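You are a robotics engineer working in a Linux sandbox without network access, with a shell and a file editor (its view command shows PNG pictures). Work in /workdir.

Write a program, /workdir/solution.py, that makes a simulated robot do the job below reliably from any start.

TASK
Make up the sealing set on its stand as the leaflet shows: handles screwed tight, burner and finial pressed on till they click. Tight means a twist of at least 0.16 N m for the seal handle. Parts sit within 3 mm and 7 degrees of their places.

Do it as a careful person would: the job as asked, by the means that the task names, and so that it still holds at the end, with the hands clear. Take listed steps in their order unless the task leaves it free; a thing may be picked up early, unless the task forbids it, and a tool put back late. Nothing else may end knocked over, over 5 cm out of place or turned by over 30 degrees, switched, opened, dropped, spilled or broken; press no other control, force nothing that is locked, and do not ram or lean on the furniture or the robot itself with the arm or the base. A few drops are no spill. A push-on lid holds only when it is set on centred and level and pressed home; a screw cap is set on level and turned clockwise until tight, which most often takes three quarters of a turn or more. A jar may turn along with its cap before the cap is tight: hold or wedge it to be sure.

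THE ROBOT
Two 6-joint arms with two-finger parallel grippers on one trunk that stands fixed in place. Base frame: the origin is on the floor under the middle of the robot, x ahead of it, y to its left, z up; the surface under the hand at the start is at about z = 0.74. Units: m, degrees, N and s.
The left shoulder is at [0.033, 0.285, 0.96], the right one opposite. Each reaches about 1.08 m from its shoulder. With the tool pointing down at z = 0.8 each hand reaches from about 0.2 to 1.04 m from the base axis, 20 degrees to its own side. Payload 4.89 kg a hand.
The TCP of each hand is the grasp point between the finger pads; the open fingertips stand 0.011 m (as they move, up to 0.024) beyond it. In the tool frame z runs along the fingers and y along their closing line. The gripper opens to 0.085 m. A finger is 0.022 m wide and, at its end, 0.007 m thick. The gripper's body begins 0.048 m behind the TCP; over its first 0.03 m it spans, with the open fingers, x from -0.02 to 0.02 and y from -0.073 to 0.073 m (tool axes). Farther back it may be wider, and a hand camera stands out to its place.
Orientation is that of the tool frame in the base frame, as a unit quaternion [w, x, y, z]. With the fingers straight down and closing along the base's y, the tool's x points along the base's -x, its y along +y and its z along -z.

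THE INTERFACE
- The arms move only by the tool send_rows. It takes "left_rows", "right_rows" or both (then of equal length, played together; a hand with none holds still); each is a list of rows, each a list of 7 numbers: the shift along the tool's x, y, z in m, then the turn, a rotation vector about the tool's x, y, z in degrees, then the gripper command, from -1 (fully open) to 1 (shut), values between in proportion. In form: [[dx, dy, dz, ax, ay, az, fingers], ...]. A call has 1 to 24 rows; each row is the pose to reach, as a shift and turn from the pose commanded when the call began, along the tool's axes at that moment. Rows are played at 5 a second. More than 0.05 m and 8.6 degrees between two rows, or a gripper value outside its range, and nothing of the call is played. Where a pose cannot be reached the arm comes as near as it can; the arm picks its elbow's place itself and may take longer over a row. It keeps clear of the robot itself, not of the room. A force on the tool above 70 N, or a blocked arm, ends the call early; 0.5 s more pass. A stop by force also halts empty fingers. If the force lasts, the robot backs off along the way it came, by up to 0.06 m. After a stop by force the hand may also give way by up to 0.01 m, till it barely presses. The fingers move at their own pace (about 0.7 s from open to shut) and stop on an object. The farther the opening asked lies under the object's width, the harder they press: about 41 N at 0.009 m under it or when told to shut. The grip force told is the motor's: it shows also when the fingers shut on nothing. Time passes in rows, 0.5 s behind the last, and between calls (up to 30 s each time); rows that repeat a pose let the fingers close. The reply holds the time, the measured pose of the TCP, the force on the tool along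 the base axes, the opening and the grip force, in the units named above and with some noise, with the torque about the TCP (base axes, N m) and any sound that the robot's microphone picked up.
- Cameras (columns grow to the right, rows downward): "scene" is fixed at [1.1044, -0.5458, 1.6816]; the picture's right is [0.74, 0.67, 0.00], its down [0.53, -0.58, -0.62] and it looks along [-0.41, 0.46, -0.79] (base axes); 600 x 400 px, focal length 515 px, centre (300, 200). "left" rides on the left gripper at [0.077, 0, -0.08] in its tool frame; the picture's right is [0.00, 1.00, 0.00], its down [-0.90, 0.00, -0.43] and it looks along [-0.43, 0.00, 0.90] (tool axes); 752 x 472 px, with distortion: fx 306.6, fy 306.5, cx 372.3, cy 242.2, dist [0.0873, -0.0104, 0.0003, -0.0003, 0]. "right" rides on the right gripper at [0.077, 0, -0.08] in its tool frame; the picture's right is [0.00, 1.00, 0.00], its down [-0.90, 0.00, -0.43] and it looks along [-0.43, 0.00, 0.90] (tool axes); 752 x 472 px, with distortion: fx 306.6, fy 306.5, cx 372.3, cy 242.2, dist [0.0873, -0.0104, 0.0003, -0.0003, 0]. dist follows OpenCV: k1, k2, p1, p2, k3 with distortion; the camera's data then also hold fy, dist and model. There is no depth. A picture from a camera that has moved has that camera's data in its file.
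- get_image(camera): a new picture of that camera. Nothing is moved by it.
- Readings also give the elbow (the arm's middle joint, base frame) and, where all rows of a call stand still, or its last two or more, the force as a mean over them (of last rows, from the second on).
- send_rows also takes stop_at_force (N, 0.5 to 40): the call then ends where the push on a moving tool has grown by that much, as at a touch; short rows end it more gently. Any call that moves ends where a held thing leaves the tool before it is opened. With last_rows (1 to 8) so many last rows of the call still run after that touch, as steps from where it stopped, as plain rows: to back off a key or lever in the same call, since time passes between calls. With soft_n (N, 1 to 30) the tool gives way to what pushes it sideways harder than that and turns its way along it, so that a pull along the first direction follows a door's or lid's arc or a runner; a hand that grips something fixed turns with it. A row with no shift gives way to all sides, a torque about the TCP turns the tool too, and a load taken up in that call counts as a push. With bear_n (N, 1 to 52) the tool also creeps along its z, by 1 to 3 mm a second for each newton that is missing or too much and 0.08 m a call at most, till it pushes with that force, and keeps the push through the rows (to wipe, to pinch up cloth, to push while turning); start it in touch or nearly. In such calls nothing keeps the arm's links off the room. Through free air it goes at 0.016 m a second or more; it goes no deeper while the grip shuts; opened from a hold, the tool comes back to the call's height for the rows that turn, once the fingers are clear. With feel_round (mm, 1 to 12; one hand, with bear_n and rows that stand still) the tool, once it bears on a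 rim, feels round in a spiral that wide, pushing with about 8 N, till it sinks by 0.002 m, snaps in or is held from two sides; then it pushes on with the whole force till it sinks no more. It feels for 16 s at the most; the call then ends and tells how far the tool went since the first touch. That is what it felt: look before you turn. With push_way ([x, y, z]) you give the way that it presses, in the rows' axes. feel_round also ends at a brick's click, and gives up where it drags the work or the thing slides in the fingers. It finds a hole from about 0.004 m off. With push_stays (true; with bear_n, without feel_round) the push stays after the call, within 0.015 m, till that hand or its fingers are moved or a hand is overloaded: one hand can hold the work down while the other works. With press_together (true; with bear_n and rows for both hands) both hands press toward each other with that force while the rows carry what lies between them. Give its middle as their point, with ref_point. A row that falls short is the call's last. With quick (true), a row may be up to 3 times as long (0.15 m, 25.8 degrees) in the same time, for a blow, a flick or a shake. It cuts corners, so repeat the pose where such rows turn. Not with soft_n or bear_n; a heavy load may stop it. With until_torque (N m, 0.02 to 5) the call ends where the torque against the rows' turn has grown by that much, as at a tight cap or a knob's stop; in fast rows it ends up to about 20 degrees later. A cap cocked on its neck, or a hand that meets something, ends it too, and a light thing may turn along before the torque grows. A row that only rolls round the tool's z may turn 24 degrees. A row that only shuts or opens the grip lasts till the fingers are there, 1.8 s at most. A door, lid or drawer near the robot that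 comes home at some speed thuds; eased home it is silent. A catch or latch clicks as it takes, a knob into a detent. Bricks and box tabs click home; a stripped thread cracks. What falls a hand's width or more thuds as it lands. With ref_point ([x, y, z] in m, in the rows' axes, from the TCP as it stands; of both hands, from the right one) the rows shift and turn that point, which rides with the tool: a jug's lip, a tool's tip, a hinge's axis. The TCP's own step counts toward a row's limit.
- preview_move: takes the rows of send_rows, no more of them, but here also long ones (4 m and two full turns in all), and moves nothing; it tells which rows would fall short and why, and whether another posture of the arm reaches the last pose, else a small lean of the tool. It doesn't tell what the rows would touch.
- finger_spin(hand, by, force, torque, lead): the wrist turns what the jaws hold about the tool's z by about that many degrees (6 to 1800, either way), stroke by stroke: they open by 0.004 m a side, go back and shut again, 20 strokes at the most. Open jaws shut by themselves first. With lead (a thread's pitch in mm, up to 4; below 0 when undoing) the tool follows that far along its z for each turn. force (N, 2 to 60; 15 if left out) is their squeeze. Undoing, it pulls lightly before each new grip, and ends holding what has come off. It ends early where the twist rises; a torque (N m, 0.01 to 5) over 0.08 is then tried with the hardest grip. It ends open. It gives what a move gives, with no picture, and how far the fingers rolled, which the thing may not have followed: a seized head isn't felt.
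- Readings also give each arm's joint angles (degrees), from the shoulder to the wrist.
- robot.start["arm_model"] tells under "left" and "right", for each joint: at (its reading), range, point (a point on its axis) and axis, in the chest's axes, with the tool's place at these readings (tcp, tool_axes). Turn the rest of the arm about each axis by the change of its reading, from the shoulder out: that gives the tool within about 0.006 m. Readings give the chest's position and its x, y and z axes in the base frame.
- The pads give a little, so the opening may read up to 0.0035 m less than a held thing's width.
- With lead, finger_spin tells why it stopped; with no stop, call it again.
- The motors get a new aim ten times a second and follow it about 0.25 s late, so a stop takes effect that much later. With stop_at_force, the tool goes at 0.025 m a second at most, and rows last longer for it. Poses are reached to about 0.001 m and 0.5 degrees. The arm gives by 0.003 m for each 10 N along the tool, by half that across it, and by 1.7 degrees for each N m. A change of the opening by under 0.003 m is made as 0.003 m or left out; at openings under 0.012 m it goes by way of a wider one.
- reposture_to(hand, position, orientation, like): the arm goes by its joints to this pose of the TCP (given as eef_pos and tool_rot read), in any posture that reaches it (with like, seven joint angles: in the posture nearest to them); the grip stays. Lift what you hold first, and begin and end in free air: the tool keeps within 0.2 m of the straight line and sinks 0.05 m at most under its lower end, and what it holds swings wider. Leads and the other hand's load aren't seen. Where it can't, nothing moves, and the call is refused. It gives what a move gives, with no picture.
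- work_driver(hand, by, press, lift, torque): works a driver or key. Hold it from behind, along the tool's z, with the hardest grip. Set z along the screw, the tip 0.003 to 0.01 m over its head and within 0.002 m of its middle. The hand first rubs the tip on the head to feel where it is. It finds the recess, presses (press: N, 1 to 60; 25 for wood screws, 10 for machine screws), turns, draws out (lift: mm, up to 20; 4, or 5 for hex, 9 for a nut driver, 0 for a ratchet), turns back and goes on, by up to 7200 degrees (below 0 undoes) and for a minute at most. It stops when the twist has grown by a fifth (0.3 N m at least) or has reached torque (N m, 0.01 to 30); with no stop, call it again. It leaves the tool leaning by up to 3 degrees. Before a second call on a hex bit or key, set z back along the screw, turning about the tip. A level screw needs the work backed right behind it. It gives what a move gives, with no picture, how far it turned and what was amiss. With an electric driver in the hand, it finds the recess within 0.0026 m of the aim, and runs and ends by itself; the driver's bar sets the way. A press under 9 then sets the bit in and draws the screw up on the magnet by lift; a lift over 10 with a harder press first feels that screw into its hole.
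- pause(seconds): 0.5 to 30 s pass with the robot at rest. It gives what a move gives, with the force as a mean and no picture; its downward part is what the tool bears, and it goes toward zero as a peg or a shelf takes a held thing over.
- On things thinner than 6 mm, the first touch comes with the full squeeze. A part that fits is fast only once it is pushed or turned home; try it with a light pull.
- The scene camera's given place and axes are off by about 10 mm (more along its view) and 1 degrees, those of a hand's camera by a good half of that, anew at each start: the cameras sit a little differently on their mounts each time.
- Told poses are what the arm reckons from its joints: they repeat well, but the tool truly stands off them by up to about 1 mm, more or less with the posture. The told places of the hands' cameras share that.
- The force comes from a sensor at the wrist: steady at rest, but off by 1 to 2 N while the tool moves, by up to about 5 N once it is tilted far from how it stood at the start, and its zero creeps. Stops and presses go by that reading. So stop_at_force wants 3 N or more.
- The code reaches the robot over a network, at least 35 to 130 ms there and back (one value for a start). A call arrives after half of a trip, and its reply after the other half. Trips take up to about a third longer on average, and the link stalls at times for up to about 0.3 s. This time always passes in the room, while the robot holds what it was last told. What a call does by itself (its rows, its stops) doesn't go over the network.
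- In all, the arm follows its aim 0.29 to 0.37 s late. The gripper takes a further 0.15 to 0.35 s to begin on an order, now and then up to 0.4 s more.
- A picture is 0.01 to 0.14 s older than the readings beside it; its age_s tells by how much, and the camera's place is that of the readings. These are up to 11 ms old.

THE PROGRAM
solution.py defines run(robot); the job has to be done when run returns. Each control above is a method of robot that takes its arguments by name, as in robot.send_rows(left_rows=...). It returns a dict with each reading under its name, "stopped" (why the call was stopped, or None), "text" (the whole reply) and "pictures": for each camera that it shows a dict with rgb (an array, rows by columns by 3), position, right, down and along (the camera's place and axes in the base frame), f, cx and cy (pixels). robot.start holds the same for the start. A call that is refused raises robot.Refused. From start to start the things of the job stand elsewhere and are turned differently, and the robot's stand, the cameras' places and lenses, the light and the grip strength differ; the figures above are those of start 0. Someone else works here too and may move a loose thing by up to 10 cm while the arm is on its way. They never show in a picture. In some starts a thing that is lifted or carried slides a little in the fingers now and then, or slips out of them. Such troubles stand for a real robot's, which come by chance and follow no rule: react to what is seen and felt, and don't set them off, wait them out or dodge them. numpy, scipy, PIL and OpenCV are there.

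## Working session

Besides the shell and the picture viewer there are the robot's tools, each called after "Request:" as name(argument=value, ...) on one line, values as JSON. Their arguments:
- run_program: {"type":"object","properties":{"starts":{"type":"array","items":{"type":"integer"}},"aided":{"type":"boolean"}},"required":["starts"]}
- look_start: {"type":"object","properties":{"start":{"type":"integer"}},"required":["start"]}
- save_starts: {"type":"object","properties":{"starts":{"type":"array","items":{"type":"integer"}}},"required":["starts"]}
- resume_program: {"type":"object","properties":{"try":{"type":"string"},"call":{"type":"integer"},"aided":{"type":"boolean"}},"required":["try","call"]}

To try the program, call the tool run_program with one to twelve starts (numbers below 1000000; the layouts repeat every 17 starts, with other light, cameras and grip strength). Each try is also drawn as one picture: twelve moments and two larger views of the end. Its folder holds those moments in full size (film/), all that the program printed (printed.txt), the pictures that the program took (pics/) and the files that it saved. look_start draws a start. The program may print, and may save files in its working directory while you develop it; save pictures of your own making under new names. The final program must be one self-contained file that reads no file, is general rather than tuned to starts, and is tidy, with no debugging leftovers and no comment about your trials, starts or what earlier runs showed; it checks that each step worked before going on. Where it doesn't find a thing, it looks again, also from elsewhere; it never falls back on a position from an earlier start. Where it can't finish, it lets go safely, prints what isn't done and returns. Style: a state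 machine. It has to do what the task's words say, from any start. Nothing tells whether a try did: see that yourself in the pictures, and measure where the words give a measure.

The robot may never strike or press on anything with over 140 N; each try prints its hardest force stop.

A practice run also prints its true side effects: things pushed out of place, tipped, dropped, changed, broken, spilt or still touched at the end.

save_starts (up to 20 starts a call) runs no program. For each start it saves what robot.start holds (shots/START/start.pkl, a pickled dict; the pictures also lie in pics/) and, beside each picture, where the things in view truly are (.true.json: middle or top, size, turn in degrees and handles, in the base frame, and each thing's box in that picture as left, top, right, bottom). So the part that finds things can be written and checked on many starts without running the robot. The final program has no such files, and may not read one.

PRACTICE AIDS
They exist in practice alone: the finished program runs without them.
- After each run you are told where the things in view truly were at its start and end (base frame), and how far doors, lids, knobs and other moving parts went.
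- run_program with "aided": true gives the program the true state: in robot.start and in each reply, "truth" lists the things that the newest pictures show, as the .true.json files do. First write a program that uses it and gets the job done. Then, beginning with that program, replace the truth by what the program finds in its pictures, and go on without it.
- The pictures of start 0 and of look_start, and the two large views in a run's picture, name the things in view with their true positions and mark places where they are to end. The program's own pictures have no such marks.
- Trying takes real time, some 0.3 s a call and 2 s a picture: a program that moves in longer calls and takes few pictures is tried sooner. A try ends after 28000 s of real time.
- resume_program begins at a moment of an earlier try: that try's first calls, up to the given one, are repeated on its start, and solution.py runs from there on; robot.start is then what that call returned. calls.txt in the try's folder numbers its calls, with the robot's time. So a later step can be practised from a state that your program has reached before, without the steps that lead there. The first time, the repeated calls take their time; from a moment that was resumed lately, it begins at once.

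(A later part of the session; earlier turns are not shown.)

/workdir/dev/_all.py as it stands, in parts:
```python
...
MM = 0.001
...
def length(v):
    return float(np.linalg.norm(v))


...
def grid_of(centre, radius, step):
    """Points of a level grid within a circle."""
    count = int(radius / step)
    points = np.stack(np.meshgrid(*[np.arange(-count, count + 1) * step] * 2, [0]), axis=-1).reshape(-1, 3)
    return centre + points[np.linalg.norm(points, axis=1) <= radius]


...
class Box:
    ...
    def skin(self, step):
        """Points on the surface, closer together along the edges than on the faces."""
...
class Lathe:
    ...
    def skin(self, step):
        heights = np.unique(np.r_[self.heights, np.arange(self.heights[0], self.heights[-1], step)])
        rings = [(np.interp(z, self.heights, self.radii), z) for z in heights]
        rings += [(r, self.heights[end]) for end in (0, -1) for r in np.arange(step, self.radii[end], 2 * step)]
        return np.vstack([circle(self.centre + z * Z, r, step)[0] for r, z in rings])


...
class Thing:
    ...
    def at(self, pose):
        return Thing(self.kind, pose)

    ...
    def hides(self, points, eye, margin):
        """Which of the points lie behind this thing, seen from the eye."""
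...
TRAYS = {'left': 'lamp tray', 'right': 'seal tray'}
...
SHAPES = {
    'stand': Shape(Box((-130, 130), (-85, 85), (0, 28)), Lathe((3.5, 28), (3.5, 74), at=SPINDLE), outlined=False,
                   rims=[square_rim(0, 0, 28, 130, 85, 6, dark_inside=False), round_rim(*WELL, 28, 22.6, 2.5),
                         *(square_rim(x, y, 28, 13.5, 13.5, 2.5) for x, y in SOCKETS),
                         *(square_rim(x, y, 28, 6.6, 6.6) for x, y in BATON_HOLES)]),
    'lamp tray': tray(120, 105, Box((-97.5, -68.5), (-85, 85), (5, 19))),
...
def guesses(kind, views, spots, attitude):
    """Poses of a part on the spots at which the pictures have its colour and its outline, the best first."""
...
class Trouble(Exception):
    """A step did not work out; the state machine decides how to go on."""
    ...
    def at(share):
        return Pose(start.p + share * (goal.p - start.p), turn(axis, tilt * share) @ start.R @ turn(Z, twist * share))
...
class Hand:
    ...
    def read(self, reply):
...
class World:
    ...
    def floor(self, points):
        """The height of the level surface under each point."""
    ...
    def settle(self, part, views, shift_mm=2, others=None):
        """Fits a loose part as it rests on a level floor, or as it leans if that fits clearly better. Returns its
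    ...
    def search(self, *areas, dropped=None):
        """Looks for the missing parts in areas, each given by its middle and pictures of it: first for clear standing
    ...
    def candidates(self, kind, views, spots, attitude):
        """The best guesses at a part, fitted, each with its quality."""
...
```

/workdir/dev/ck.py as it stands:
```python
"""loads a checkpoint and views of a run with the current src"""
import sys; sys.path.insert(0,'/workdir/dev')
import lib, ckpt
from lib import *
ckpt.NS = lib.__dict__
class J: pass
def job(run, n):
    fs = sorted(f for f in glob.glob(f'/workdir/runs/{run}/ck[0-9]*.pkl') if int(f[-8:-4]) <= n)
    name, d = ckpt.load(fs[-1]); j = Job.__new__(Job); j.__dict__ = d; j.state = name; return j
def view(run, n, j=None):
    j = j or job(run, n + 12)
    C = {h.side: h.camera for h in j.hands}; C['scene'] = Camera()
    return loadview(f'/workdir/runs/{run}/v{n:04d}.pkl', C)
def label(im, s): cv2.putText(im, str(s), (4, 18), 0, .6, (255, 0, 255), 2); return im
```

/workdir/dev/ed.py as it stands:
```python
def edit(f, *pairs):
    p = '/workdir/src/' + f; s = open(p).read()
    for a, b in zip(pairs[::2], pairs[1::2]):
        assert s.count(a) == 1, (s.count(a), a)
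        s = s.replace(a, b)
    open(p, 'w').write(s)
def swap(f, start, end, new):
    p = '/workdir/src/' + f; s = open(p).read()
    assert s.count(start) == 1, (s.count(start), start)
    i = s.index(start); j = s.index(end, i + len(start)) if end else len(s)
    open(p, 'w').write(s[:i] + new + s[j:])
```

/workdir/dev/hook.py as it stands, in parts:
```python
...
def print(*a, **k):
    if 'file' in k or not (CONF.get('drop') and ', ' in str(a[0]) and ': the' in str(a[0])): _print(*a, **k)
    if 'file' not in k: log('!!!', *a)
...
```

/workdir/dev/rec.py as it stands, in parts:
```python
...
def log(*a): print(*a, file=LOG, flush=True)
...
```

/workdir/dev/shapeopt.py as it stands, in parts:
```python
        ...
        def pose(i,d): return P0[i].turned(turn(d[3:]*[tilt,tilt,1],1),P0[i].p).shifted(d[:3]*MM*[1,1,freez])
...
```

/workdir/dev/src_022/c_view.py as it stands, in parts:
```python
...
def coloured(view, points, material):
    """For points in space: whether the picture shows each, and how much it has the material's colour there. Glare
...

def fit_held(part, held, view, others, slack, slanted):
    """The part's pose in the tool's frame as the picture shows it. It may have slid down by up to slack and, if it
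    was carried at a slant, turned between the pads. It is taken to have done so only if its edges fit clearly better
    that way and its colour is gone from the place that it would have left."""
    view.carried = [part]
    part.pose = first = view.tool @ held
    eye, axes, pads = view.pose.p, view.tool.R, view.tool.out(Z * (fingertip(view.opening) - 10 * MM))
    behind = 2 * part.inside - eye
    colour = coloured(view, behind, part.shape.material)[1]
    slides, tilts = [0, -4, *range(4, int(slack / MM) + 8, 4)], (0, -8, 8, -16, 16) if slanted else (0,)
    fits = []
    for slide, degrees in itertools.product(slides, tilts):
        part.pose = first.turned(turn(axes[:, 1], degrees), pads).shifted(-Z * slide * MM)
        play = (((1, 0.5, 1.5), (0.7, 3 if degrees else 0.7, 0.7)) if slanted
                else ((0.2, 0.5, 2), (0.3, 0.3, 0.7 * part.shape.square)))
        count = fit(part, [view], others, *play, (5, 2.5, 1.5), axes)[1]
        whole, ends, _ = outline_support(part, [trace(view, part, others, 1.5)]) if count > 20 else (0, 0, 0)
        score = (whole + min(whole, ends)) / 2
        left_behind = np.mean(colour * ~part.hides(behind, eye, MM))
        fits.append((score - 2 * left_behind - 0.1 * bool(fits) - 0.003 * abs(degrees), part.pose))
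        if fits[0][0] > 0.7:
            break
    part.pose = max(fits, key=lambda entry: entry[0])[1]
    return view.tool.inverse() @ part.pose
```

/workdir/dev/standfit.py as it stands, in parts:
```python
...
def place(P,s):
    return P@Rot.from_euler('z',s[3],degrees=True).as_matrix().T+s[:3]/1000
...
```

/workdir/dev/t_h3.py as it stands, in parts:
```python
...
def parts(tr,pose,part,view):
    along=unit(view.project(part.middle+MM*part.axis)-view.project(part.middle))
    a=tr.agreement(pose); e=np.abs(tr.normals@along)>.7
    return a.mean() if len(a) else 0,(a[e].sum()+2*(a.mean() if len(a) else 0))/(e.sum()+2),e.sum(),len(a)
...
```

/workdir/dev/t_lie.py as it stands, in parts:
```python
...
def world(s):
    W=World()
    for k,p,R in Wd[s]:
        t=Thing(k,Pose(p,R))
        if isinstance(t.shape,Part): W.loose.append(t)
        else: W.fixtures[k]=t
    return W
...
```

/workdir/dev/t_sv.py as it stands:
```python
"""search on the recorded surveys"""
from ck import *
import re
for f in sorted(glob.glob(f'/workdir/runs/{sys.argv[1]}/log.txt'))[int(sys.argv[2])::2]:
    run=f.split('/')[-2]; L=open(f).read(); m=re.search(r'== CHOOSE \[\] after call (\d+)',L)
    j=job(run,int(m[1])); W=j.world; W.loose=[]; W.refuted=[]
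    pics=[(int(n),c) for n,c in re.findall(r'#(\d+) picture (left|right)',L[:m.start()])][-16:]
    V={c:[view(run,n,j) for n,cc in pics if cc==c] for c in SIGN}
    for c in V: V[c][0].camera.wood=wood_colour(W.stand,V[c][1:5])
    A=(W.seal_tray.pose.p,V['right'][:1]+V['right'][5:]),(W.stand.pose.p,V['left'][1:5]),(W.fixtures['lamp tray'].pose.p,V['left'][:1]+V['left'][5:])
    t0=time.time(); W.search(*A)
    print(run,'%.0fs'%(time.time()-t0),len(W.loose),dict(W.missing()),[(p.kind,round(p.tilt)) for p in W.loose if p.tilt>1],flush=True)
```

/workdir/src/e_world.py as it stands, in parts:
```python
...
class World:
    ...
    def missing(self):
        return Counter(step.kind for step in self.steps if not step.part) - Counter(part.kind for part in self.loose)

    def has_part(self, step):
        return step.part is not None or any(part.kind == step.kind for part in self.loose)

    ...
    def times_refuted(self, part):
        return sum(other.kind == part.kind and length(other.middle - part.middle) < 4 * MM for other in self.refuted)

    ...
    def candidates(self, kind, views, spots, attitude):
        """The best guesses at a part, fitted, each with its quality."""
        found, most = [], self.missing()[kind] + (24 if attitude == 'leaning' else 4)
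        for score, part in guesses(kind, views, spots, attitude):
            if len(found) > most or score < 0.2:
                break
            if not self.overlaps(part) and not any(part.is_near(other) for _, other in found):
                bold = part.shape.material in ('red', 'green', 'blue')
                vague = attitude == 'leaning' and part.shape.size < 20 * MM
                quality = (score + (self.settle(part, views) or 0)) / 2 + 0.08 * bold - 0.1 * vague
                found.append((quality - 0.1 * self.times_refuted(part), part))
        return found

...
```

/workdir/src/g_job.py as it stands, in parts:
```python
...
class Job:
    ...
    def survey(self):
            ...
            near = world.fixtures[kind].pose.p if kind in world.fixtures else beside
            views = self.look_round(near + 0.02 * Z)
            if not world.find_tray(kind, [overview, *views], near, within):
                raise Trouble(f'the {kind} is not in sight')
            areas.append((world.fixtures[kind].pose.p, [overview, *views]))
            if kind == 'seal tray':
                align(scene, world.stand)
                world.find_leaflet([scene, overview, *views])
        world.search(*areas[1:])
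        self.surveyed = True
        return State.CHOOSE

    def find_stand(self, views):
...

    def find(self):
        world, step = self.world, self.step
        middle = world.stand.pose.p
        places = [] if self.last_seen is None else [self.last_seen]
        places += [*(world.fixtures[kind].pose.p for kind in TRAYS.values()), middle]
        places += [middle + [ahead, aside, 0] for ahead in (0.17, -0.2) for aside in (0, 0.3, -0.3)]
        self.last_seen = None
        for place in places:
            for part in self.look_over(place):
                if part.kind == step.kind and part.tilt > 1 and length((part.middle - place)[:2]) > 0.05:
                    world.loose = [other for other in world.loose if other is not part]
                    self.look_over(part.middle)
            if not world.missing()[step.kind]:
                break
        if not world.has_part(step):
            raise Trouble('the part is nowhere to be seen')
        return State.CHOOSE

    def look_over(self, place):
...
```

```bash
cd /workdir/dev; cat > t_q3.py <<'E'
"""quality of true and false standing candidates in the recorded surveys, for several settle reaches"""
from ck import *
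import re
S={}; F={}
for f in sorted(glob.glob('/workdir/runs/019*/log.txt')+glob.glob('/workdir/runs/02[12]*/log.txt'))[int(sys.argv[1])::2]:
    run=f.split('/')[-2]; L=open(f).read(); m=re.search(r'== CHOOSE \[\] after call (\d+)',L)
    j=job(run,int(m[1])); W=j.world; true=W.loose
    pics=[(int(n),c) for n,c in re.findall(r'#(\d+) picture (left|right)',L[:m.start()])][-16:]
    V=[view(run,n,j) for n,cc in pics if cc=='left']; V=V[:1]+V[5:]
    spots=grid_of(W.fixtures['lamp tray'].pose.p,.26,2*MM); spots[:,2]=W.floor(spots)
    for kind in ('burner','finial','snuffer','lamp','green baton'):
        W.loose=[]; G=guesses(kind,V,spots,'standing')[:6]
        for sh in (2,3,4):
            Q=[]
            for s,p in G:
                p=p.at(p.pose); Q.append(((s+(W.settle(p,V,sh) or 0))/2,p))
            b=max(Q,key=lambda e:e[0]); S.setdefault((kind,sh),[]).append(round(float(b[0]),2)); F.setdefault((kind,sh),[]).append(round(float(max([q for q,p in Q if length(p.middle-b[1].middle)>.02],default=0)),2))
for k in S: print(k,sorted(S[k])[:5],'false',sorted(F[k])[-2:])
E
(python t_q3.py 0 > /tmp/q0.txt 2>&1 & python t_q3.py 1 > /tmp/q1.txt 2>&1; wait); paste /tmp/q0.txt <(sed 's/^([^)]*)//' /tmp/q1.txt)
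```

```text
('burner', 2) [0.58, 0.62, 0.65, 0.66, 0.67] false [0.48, 0.48]	 [0.43, 0.49, 0.6, 0.62, 0.65] false [0.49, 0.49]
('burner', 3) [0.58, 0.62, 0.64, 0.66, 0.67] false [0.5, 0.5]	 [0.5, 0.57, 0.6, 0.62, 0.65] false [0.48, 0.49]
('burner', 4) [0.59, 0.62, 0.64, 0.65, 0.67] false [0.5, 0.5]	 [0.49, 0.57, 0.6, 0.62, 0.65] false [0.47, 0.49]
('finial', 2) [0.61, 0.63, 0.65, 0.78, 0.8] false [0.58, 0.59]	 [0.6, 0.66, 0.67, 0.69, 0.77] false [0.58, 0.59]
('finial', 3) [0.61, 0.63, 0.66, 0.78, 0.8] false [0.59, 0.59]	 [0.61, 0.66, 0.68, 0.69, 0.77] false [0.6, 0.65]
('finial', 4) [0.62, 0.64, 0.65, 0.77, 0.8] false [0.58, 0.59]	 [0.6, 0.65, 0.67, 0.67, 0.77] false [0.6, 0.65]
('snuffer', 2) [0.72, 0.75, 0.76, 0.76, 0.77] false [0.39, 0.41]	 [0.72, 0.73, 0.75, 0.76, 0.76] false [0.37, 0.38]
('snuffer', 3) [0.73, 0.76, 0.76, 0.76, 0.77] false [0.39, 0.43]	 [0.72, 0.73, 0.75, 0.76, 0.77] false [0.37, 0.4]
('snuffer', 4) [0.72, 0.76, 0.76, 0.76, 0.77] false [0.39, 0.43]	 [0.72, 0.73, 0.75, 0.76, 0.77] false [0.37, 0.41]
('lamp', 2) [0.77, 0.77, 0.79, 0.8, 0.81] false [0.0, 0.0]	 [0.74, 0.76, 0.79, 0.79, 0.8] false [0.0, 0.0]
('lamp', 3) [0.77, 0.77, 0.79, 0.8, 0.81] false [0.0, 0.0]	 [0.74, 0.76, 0.79, 0.79, 0.8] false [0.0, 0.0]
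('lamp', 4) [0.77, 0.78, 0.79, 0.8, 0.81] false [0.0, 0.0]	 [0.73, 0.76, 0.79, 0.79, 0.8] false [0.0, 0.0]
('green baton', 2) [0.52, 0.66, 0.67, 0.67, 0.67] false [0.0, 0.0]	 [0.41, 0.51, 0.57, 0.66, 0.67] false [0.0, 0.15]
('green baton', 3) [0.5, 0.61, 0.63, 0.64, 0.67] false [0.0, 0.0]	 [0.41, 0.5, 0.6, 0.66, 0.66] false [0.0, 0.17]
('green baton', 4) [0.5, 0.63, 0.65, 0.67, 0.67] false [0.0, 0.0]	 [0.45, 0.51, 0.6, 0.63, 0.66] false [0.0, 0.17]
```

```bash
cd /workdir/dev; cat > t_q3.py <<'E'
"""true and false finial/burner candidates in the recorded surveys"""
from ck import *
import re
for f in sorted(glob.glob('/workdir/runs/019*/log.txt')+glob.glob('/workdir/runs/02[12]*/log.txt'))[int(sys.argv[1])::2]:
    run=f.split('/')[-2]; L=open(f).read(); m=re.search(r'== CHOOSE \[\] after call (\d+)',L)
    j=job(run,int(m[1])); W=j.world; true=W.loose
    pics=[(int(n),c) for n,c in re.findall(r'#(\d+) picture (left|right)',L[:m.start()])][-16:]
    V=[view(run,n,j) for n,cc in pics if cc=='left']; V=V[:1]+V[5:]
    spots=grid_of(W.fixtures['lamp tray'].pose.p,.26,2*MM); spots[:,2]=W.floor(spots); W.loose=[]; B={}
    for kind in ('burner','finial'):
        for q,p in W.candidates(kind,V,spots,'standing')+W.candidates(kind,V,spots,'lying'):
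            t=min(true,key=lambda t:length(t.middle-p.middle)); k=kind[0]+'@'+(t.kind[:3] if length(t.middle-p.middle)<.025 else '-')+'L'*(p.tilt>30)
            B[k]=max(B.get(k,0),round(float(q),2))
    print(run[9:],*[f'{k} {v}' for k,v in sorted(B.items()) if v>.45])
E
(python t_q3.py 0 > /tmp/q0.txt 2>&1 & python t_q3.py 1 > /tmp/q1.txt 2>&1; wait); cat /tmp/q0.txt /tmp/q1.txt
```

```text
20 b@bur 0.58 b@burL 0.46 f@bur 0.58 f@burL 0.46 f@fin 0.61 f@finL 0.48
24 b@bur 0.7 b@burL 0.54 b@fin 0.48 f@bur 0.58 f@fin 0.84 f@finL 0.68
29 b@bur 0.67 b@burL 0.47 f@bur 0.55 f@fin 0.8 f@finL 0.66
37 b@bur 0.69 f@bur 0.53 f@burL 0.46 f@fin 0.63 f@finL 0.52
1003 b@bur 0.74 b@burL 0.48 b@fin 0.47 b@finL 0.46 f@bur 0.55 f@burL 0.49 f@fin 0.81 f@finL 0.72
1005 b@bur 0.62 b@burL 0.46 b@fin 0.48 f@bur 0.53 f@burL 0.51 f@fin 0.82 f@finL 0.64
1008 b@bur 0.66 f@bur 0.53 f@burL 0.5 f@fin 0.65 f@finL 0.56
1010 b@bur 0.65 f@bur 0.59 f@fin 0.78 f@finL 0.68
1012 b@bur 0.73 b@burL 0.47 b@finL 0.46 f@bur 0.58 f@burL 0.49 f@fin 0.81 f@finL 0.66
1014 b@bur 0.73 f@bur 0.55 f@fin 0.8 f@finL 0.76
22 b@bur 0.49 f@fin 0.69 f@finL 0.53
33 b@bur 0.72 b@burL 0.5 f@bur 0.58 f@burL 0.55 f@fin 0.8 f@finL 0.65
30 b@bur 0.72 b@burL 0.5 b@fin 0.48 f@bur 0.57 f@fin 0.84 f@finL 0.71
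39 b@bur 0.62 b@burL 0.47 f@bur 0.51 f@burL 0.46 f@fin 0.59 f@finL 0.56
1004 b@bur 0.7 b@burL 0.46 f@bur 0.59 f@fin 0.82 f@finL 0.75
1007 b@bur 0.71 b@fin 0.49 f@bur 0.53 f@fin 0.79 f@finL 0.59
1009 b@bur 0.6 b@fin 0.49 f@bur 0.56 f@fin 0.83 f@finL 0.67
1011 b@bur 0.65 f@bur 0.56 f@fin 0.66 f@finL 0.56
1013 b@bur 0.69 f@bur 0.48 f@fin 0.77 f@finL 0.64
1017 f@- 0.54 f@fin 0.67 f@finL 0.64
```

```bash
cd /workdir/dev; python - <<'E'
from ed import *
edit('c_view.py', """def fit_held(part,""", '''def overflow(thing, views):
    """How much of the pictures just outside a part's outline has its colour too."""
    around, colours = 1.4 * thing.skin[::3] - 0.4 * thing.middle, [0]
    for view in views:
        shown, colour = coloured(view, around, thing.shape.material)
        colours += list(colour[shown & ~thing.hides(2 * around - view.pose.p, view.pose.p, 1.5 * MM)])
    return np.mean(colours)


def fit_held(part,''')
edit('e_world.py', """                found.append((quality - 0.1 * self.times_refuted(part), part))
""", """                if kind == 'finial':
                    quality -= 0.4 * overflow(part, views)
                found.append((quality - 0.1 * self.times_refuted(part), part))
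""", '''"""The best guesses at a part, fitted, each with its quality."""''', '''"""The best guesses at a part, fitted, each with its quality. The finial's outline also fits inside the
        larger brass parts."""''')
edit('g_job.py', """        if not world.has_part(step):
            raise Trouble('the part is nowhere to be seen')
""", """        if not world.has_part(step):
            world.loose = [part for part in world.loose if part.shape.material != SHAPES[step.kind].material]
            raise Trouble('the part is nowhere to be seen')
""", """    def find(self):
""", '''    def find(self):
        """Looks from place to place. If the part is nowhere, those that it can be mistaken for are sought anew."""
''', """        world.search(*areas[1:])
""", """        world.search(*areas[1:])
        if missing := world.missing().keys():
            self.last_seen = world.fixtures[TRAYS['right' if missing & {'die', 'ferrule', 'handle'} else 'left']].middle
""")
E
(python t_q3.py 0 > /tmp/q0.txt 2>&1 & python t_q3.py 1 > /tmp/q1.txt 2>&1; wait); cat /tmp/q0.txt /tmp/q1.txt | sed 's/[bf]@[a-z]*L [0-9.]*//g'
```

```text
20 b@bur 0.58  f@fin 0.58 
24 b@bur 0.7  b@fin 0.48 f@fin 0.84 
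29 b@bur 0.67  f@fin 0.8 
37 b@bur 0.69 f@fin 0.62 
1003 b@bur 0.74  b@fin 0.47  f@fin 0.81 
1005 b@bur 0.62  b@fin 0.48 f@fin 0.82 
1008 b@bur 0.66 f@fin 0.65 
1010 b@bur 0.65 f@fin 0.78 
1012 b@bur 0.73   f@fin 0.81 
1014 b@bur 0.73 f@fin 0.8 
22 b@bur 0.49 f@fin 0.69 
33 b@bur 0.72  f@fin 0.8 
30 b@bur 0.72  b@fin 0.48 f@fin 0.84 
39 b@bur 0.62  f@fin 0.59 
1004 b@bur 0.7  f@fin 0.82 
1007 b@bur 0.71 b@fin 0.49 f@fin 0.79 
1009 b@bur 0.6 b@fin 0.49 f@fin 0.83 
1011 b@bur 0.65 f@bur 0.47 f@fin 0.66 
1013 b@bur 0.69 f@fin 0.77 
1017 f@fin 0.67 
```

```bash
cd /workdir/dev; python - <<'E'
from ed import *
edit('e_world.py', "(self.settle(part, views) or 0)) / 2", "(self.settle(part, views, 3) or 0)) / 2")
E
(timeout 570 python t_sv.py '0[12][1269]_start*[0-9][0-9]' 0 > /tmp/sv0.txt 2>&1 & timeout 570 python t_sv.py '0[12][1269]_start*[0-9][0-9]' 1 > /tmp/sv1.txt 2>&1; wait); cat /tmp/sv0.txt /tmp/sv1.txt | wc -l;  cat /tmp/sv0.txt /tmp/sv1.txt | grep -v "19 {} \[\(('handle', 8[46]),* *\)*\]" | cut -c1-200
```

```text
24
022_start1017 13s 18 {'green baton': 1} []
```

```bash
cd /workdir/dev; (timeout 570 python t_find.py '023*' 0 > /tmp/f0.txt 2>&1 & timeout 570 python t_find.py '023*' 1 > /tmp/f1.txt 2>&1; wait); cat /tmp/f0.txt /tmp/f1.txt | wc -l; cat /tmp/f0.txt /tmp/f1.txt | sort -n -k1,1 -k2,2 | grep -v " t0 z-*0 d[0-9]* 0.[789][0-9] $" | cut -c1-160
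```

```text
46
1003 68 die 1 30s die t51 z-10 d60 0.54 
1004 378 finial 7s finial t90 z11 d188 0.88 
1004 395 finial 7s {'finial': 1}
1004 509 baton 1 (red) 9s red baton t12 z-0 d7 0.96 
1004 552 baton 3 (green) 1s green baton t90 z0 d41 0.91 
1005 71 die 2 33s die t49 z-14 d9 0.89 
1005 374 green spool 1s green spool t90 z0 d54 0.76 
1005 423 finial 12s finial t90 z0 d52 0.81 
1005 564 baton 4 (blue) 4s blue baton t0 z0 d25 0.34 
1007 237 handle 3 6s handle t86 z0 d33 0.93 
1007 332 burner 15s burner t174 z1 d49 0.79 
1007 347 burner 18s {'burner': 1}
1007 420 red spool 1s red spool t18 z-0 d100 0.98 
1007 576 baton 4 (blue) 9s blue baton t29 z-6 d20 0.97 
1009 520 baton 4 (blue) 4s blue baton t1 z-13 d1 0.69 
1011 369 finial 1s finial t90 z0 d103 0.89 
1012 233 handle 3 3s handle t84 z1 d62 0.98 
1012 309 lamp 37s lamp t20 z-14 d5 0.86 
1012 482 baton 2 (red) 1s red baton t90 z0 d46 0.80 
1014 66 die 2 2s die t90 z0 d36 0.84 
1014 441 snuffer 48s {'snuffer': 1}
1014 652 baton 2 (red) 19s red baton t90 z0 d195 0.52 
1014 692 baton 2 (red) 1s red baton t90 z0 d200 0.66 
```

```bash
cd /workdir && ls && ls runs | tail -30 && cat dev/build.sh && cat dev/conf.json && wc -l src/*.py
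```

```text
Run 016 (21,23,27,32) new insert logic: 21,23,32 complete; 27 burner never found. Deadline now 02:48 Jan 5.
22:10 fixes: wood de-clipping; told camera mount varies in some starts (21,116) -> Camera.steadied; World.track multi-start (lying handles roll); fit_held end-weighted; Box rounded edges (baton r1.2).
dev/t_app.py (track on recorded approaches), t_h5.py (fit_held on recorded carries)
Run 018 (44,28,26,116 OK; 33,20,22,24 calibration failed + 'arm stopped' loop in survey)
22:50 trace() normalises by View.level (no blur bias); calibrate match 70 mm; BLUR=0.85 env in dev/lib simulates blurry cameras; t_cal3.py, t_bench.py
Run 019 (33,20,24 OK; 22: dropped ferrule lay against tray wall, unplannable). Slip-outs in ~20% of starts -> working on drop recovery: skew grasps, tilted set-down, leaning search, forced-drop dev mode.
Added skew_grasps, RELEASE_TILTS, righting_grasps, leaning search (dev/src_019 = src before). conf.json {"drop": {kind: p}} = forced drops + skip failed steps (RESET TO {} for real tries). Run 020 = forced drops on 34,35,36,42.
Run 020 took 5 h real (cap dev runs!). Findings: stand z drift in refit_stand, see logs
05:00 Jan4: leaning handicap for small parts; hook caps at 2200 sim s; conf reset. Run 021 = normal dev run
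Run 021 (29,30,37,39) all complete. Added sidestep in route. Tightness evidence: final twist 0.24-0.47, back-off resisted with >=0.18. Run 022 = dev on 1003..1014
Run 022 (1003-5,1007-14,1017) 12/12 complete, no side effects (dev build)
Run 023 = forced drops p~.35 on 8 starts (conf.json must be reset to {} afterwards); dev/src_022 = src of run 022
Run 023 forced drops (47): 7/8 complete (1011 lost the finial; hook skips failed steps so "made up" is misleading); conf.json reset. stand moved 7 cm in 1003/1012 (check logs)
08:40 fixes after 023: leaning batons (fit_seated, MOST_TILT), spool tops as floor, insert stray check, re-look after troubled set_down, standing pass 0.7/inf. dev/t_insp.py
09:00 overflow() penalty for finial, second look after survey if missing, forget same-material parts when nowhere to be seen
dev
pics
runs
shots
solution.py
src
start0
019_start24
019_start33
020_start34
020_start35
020_start36
020_start42
021_start29
021_start30
021_start37
021_start39
022_start1003
022_start1004
022_start1005
022_start1007
022_start1008
022_start1009
022_start1010
022_start1011
022_start1012
022_start1013
022_start1014
022_start1017
023_start1003
023_start1004
023_start1005
023_start1007
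023_start1009
023_start1011
023_start1012
023_start1014
#!/bin/bash
# build.sh        -> dev build with logging;  build.sh final -> plain
cd /workdir
if [ "$1" = final ]; then cat src/*.py > solution.py; else cat src/*.py dev/rec.py dev/hook.py > solution.py; fi
python -c "import ast;ast.parse(open('solution.py').read())" && wc -l solution.py
{}
   303 src/a_head.py
    95 src/b_shapes.py
   505 src/c_view.py
   182 src/d_arm.py
   270 src/e_world.py
   296 src/f_plan.py
   521 src/g_job.py
  2172 total
```

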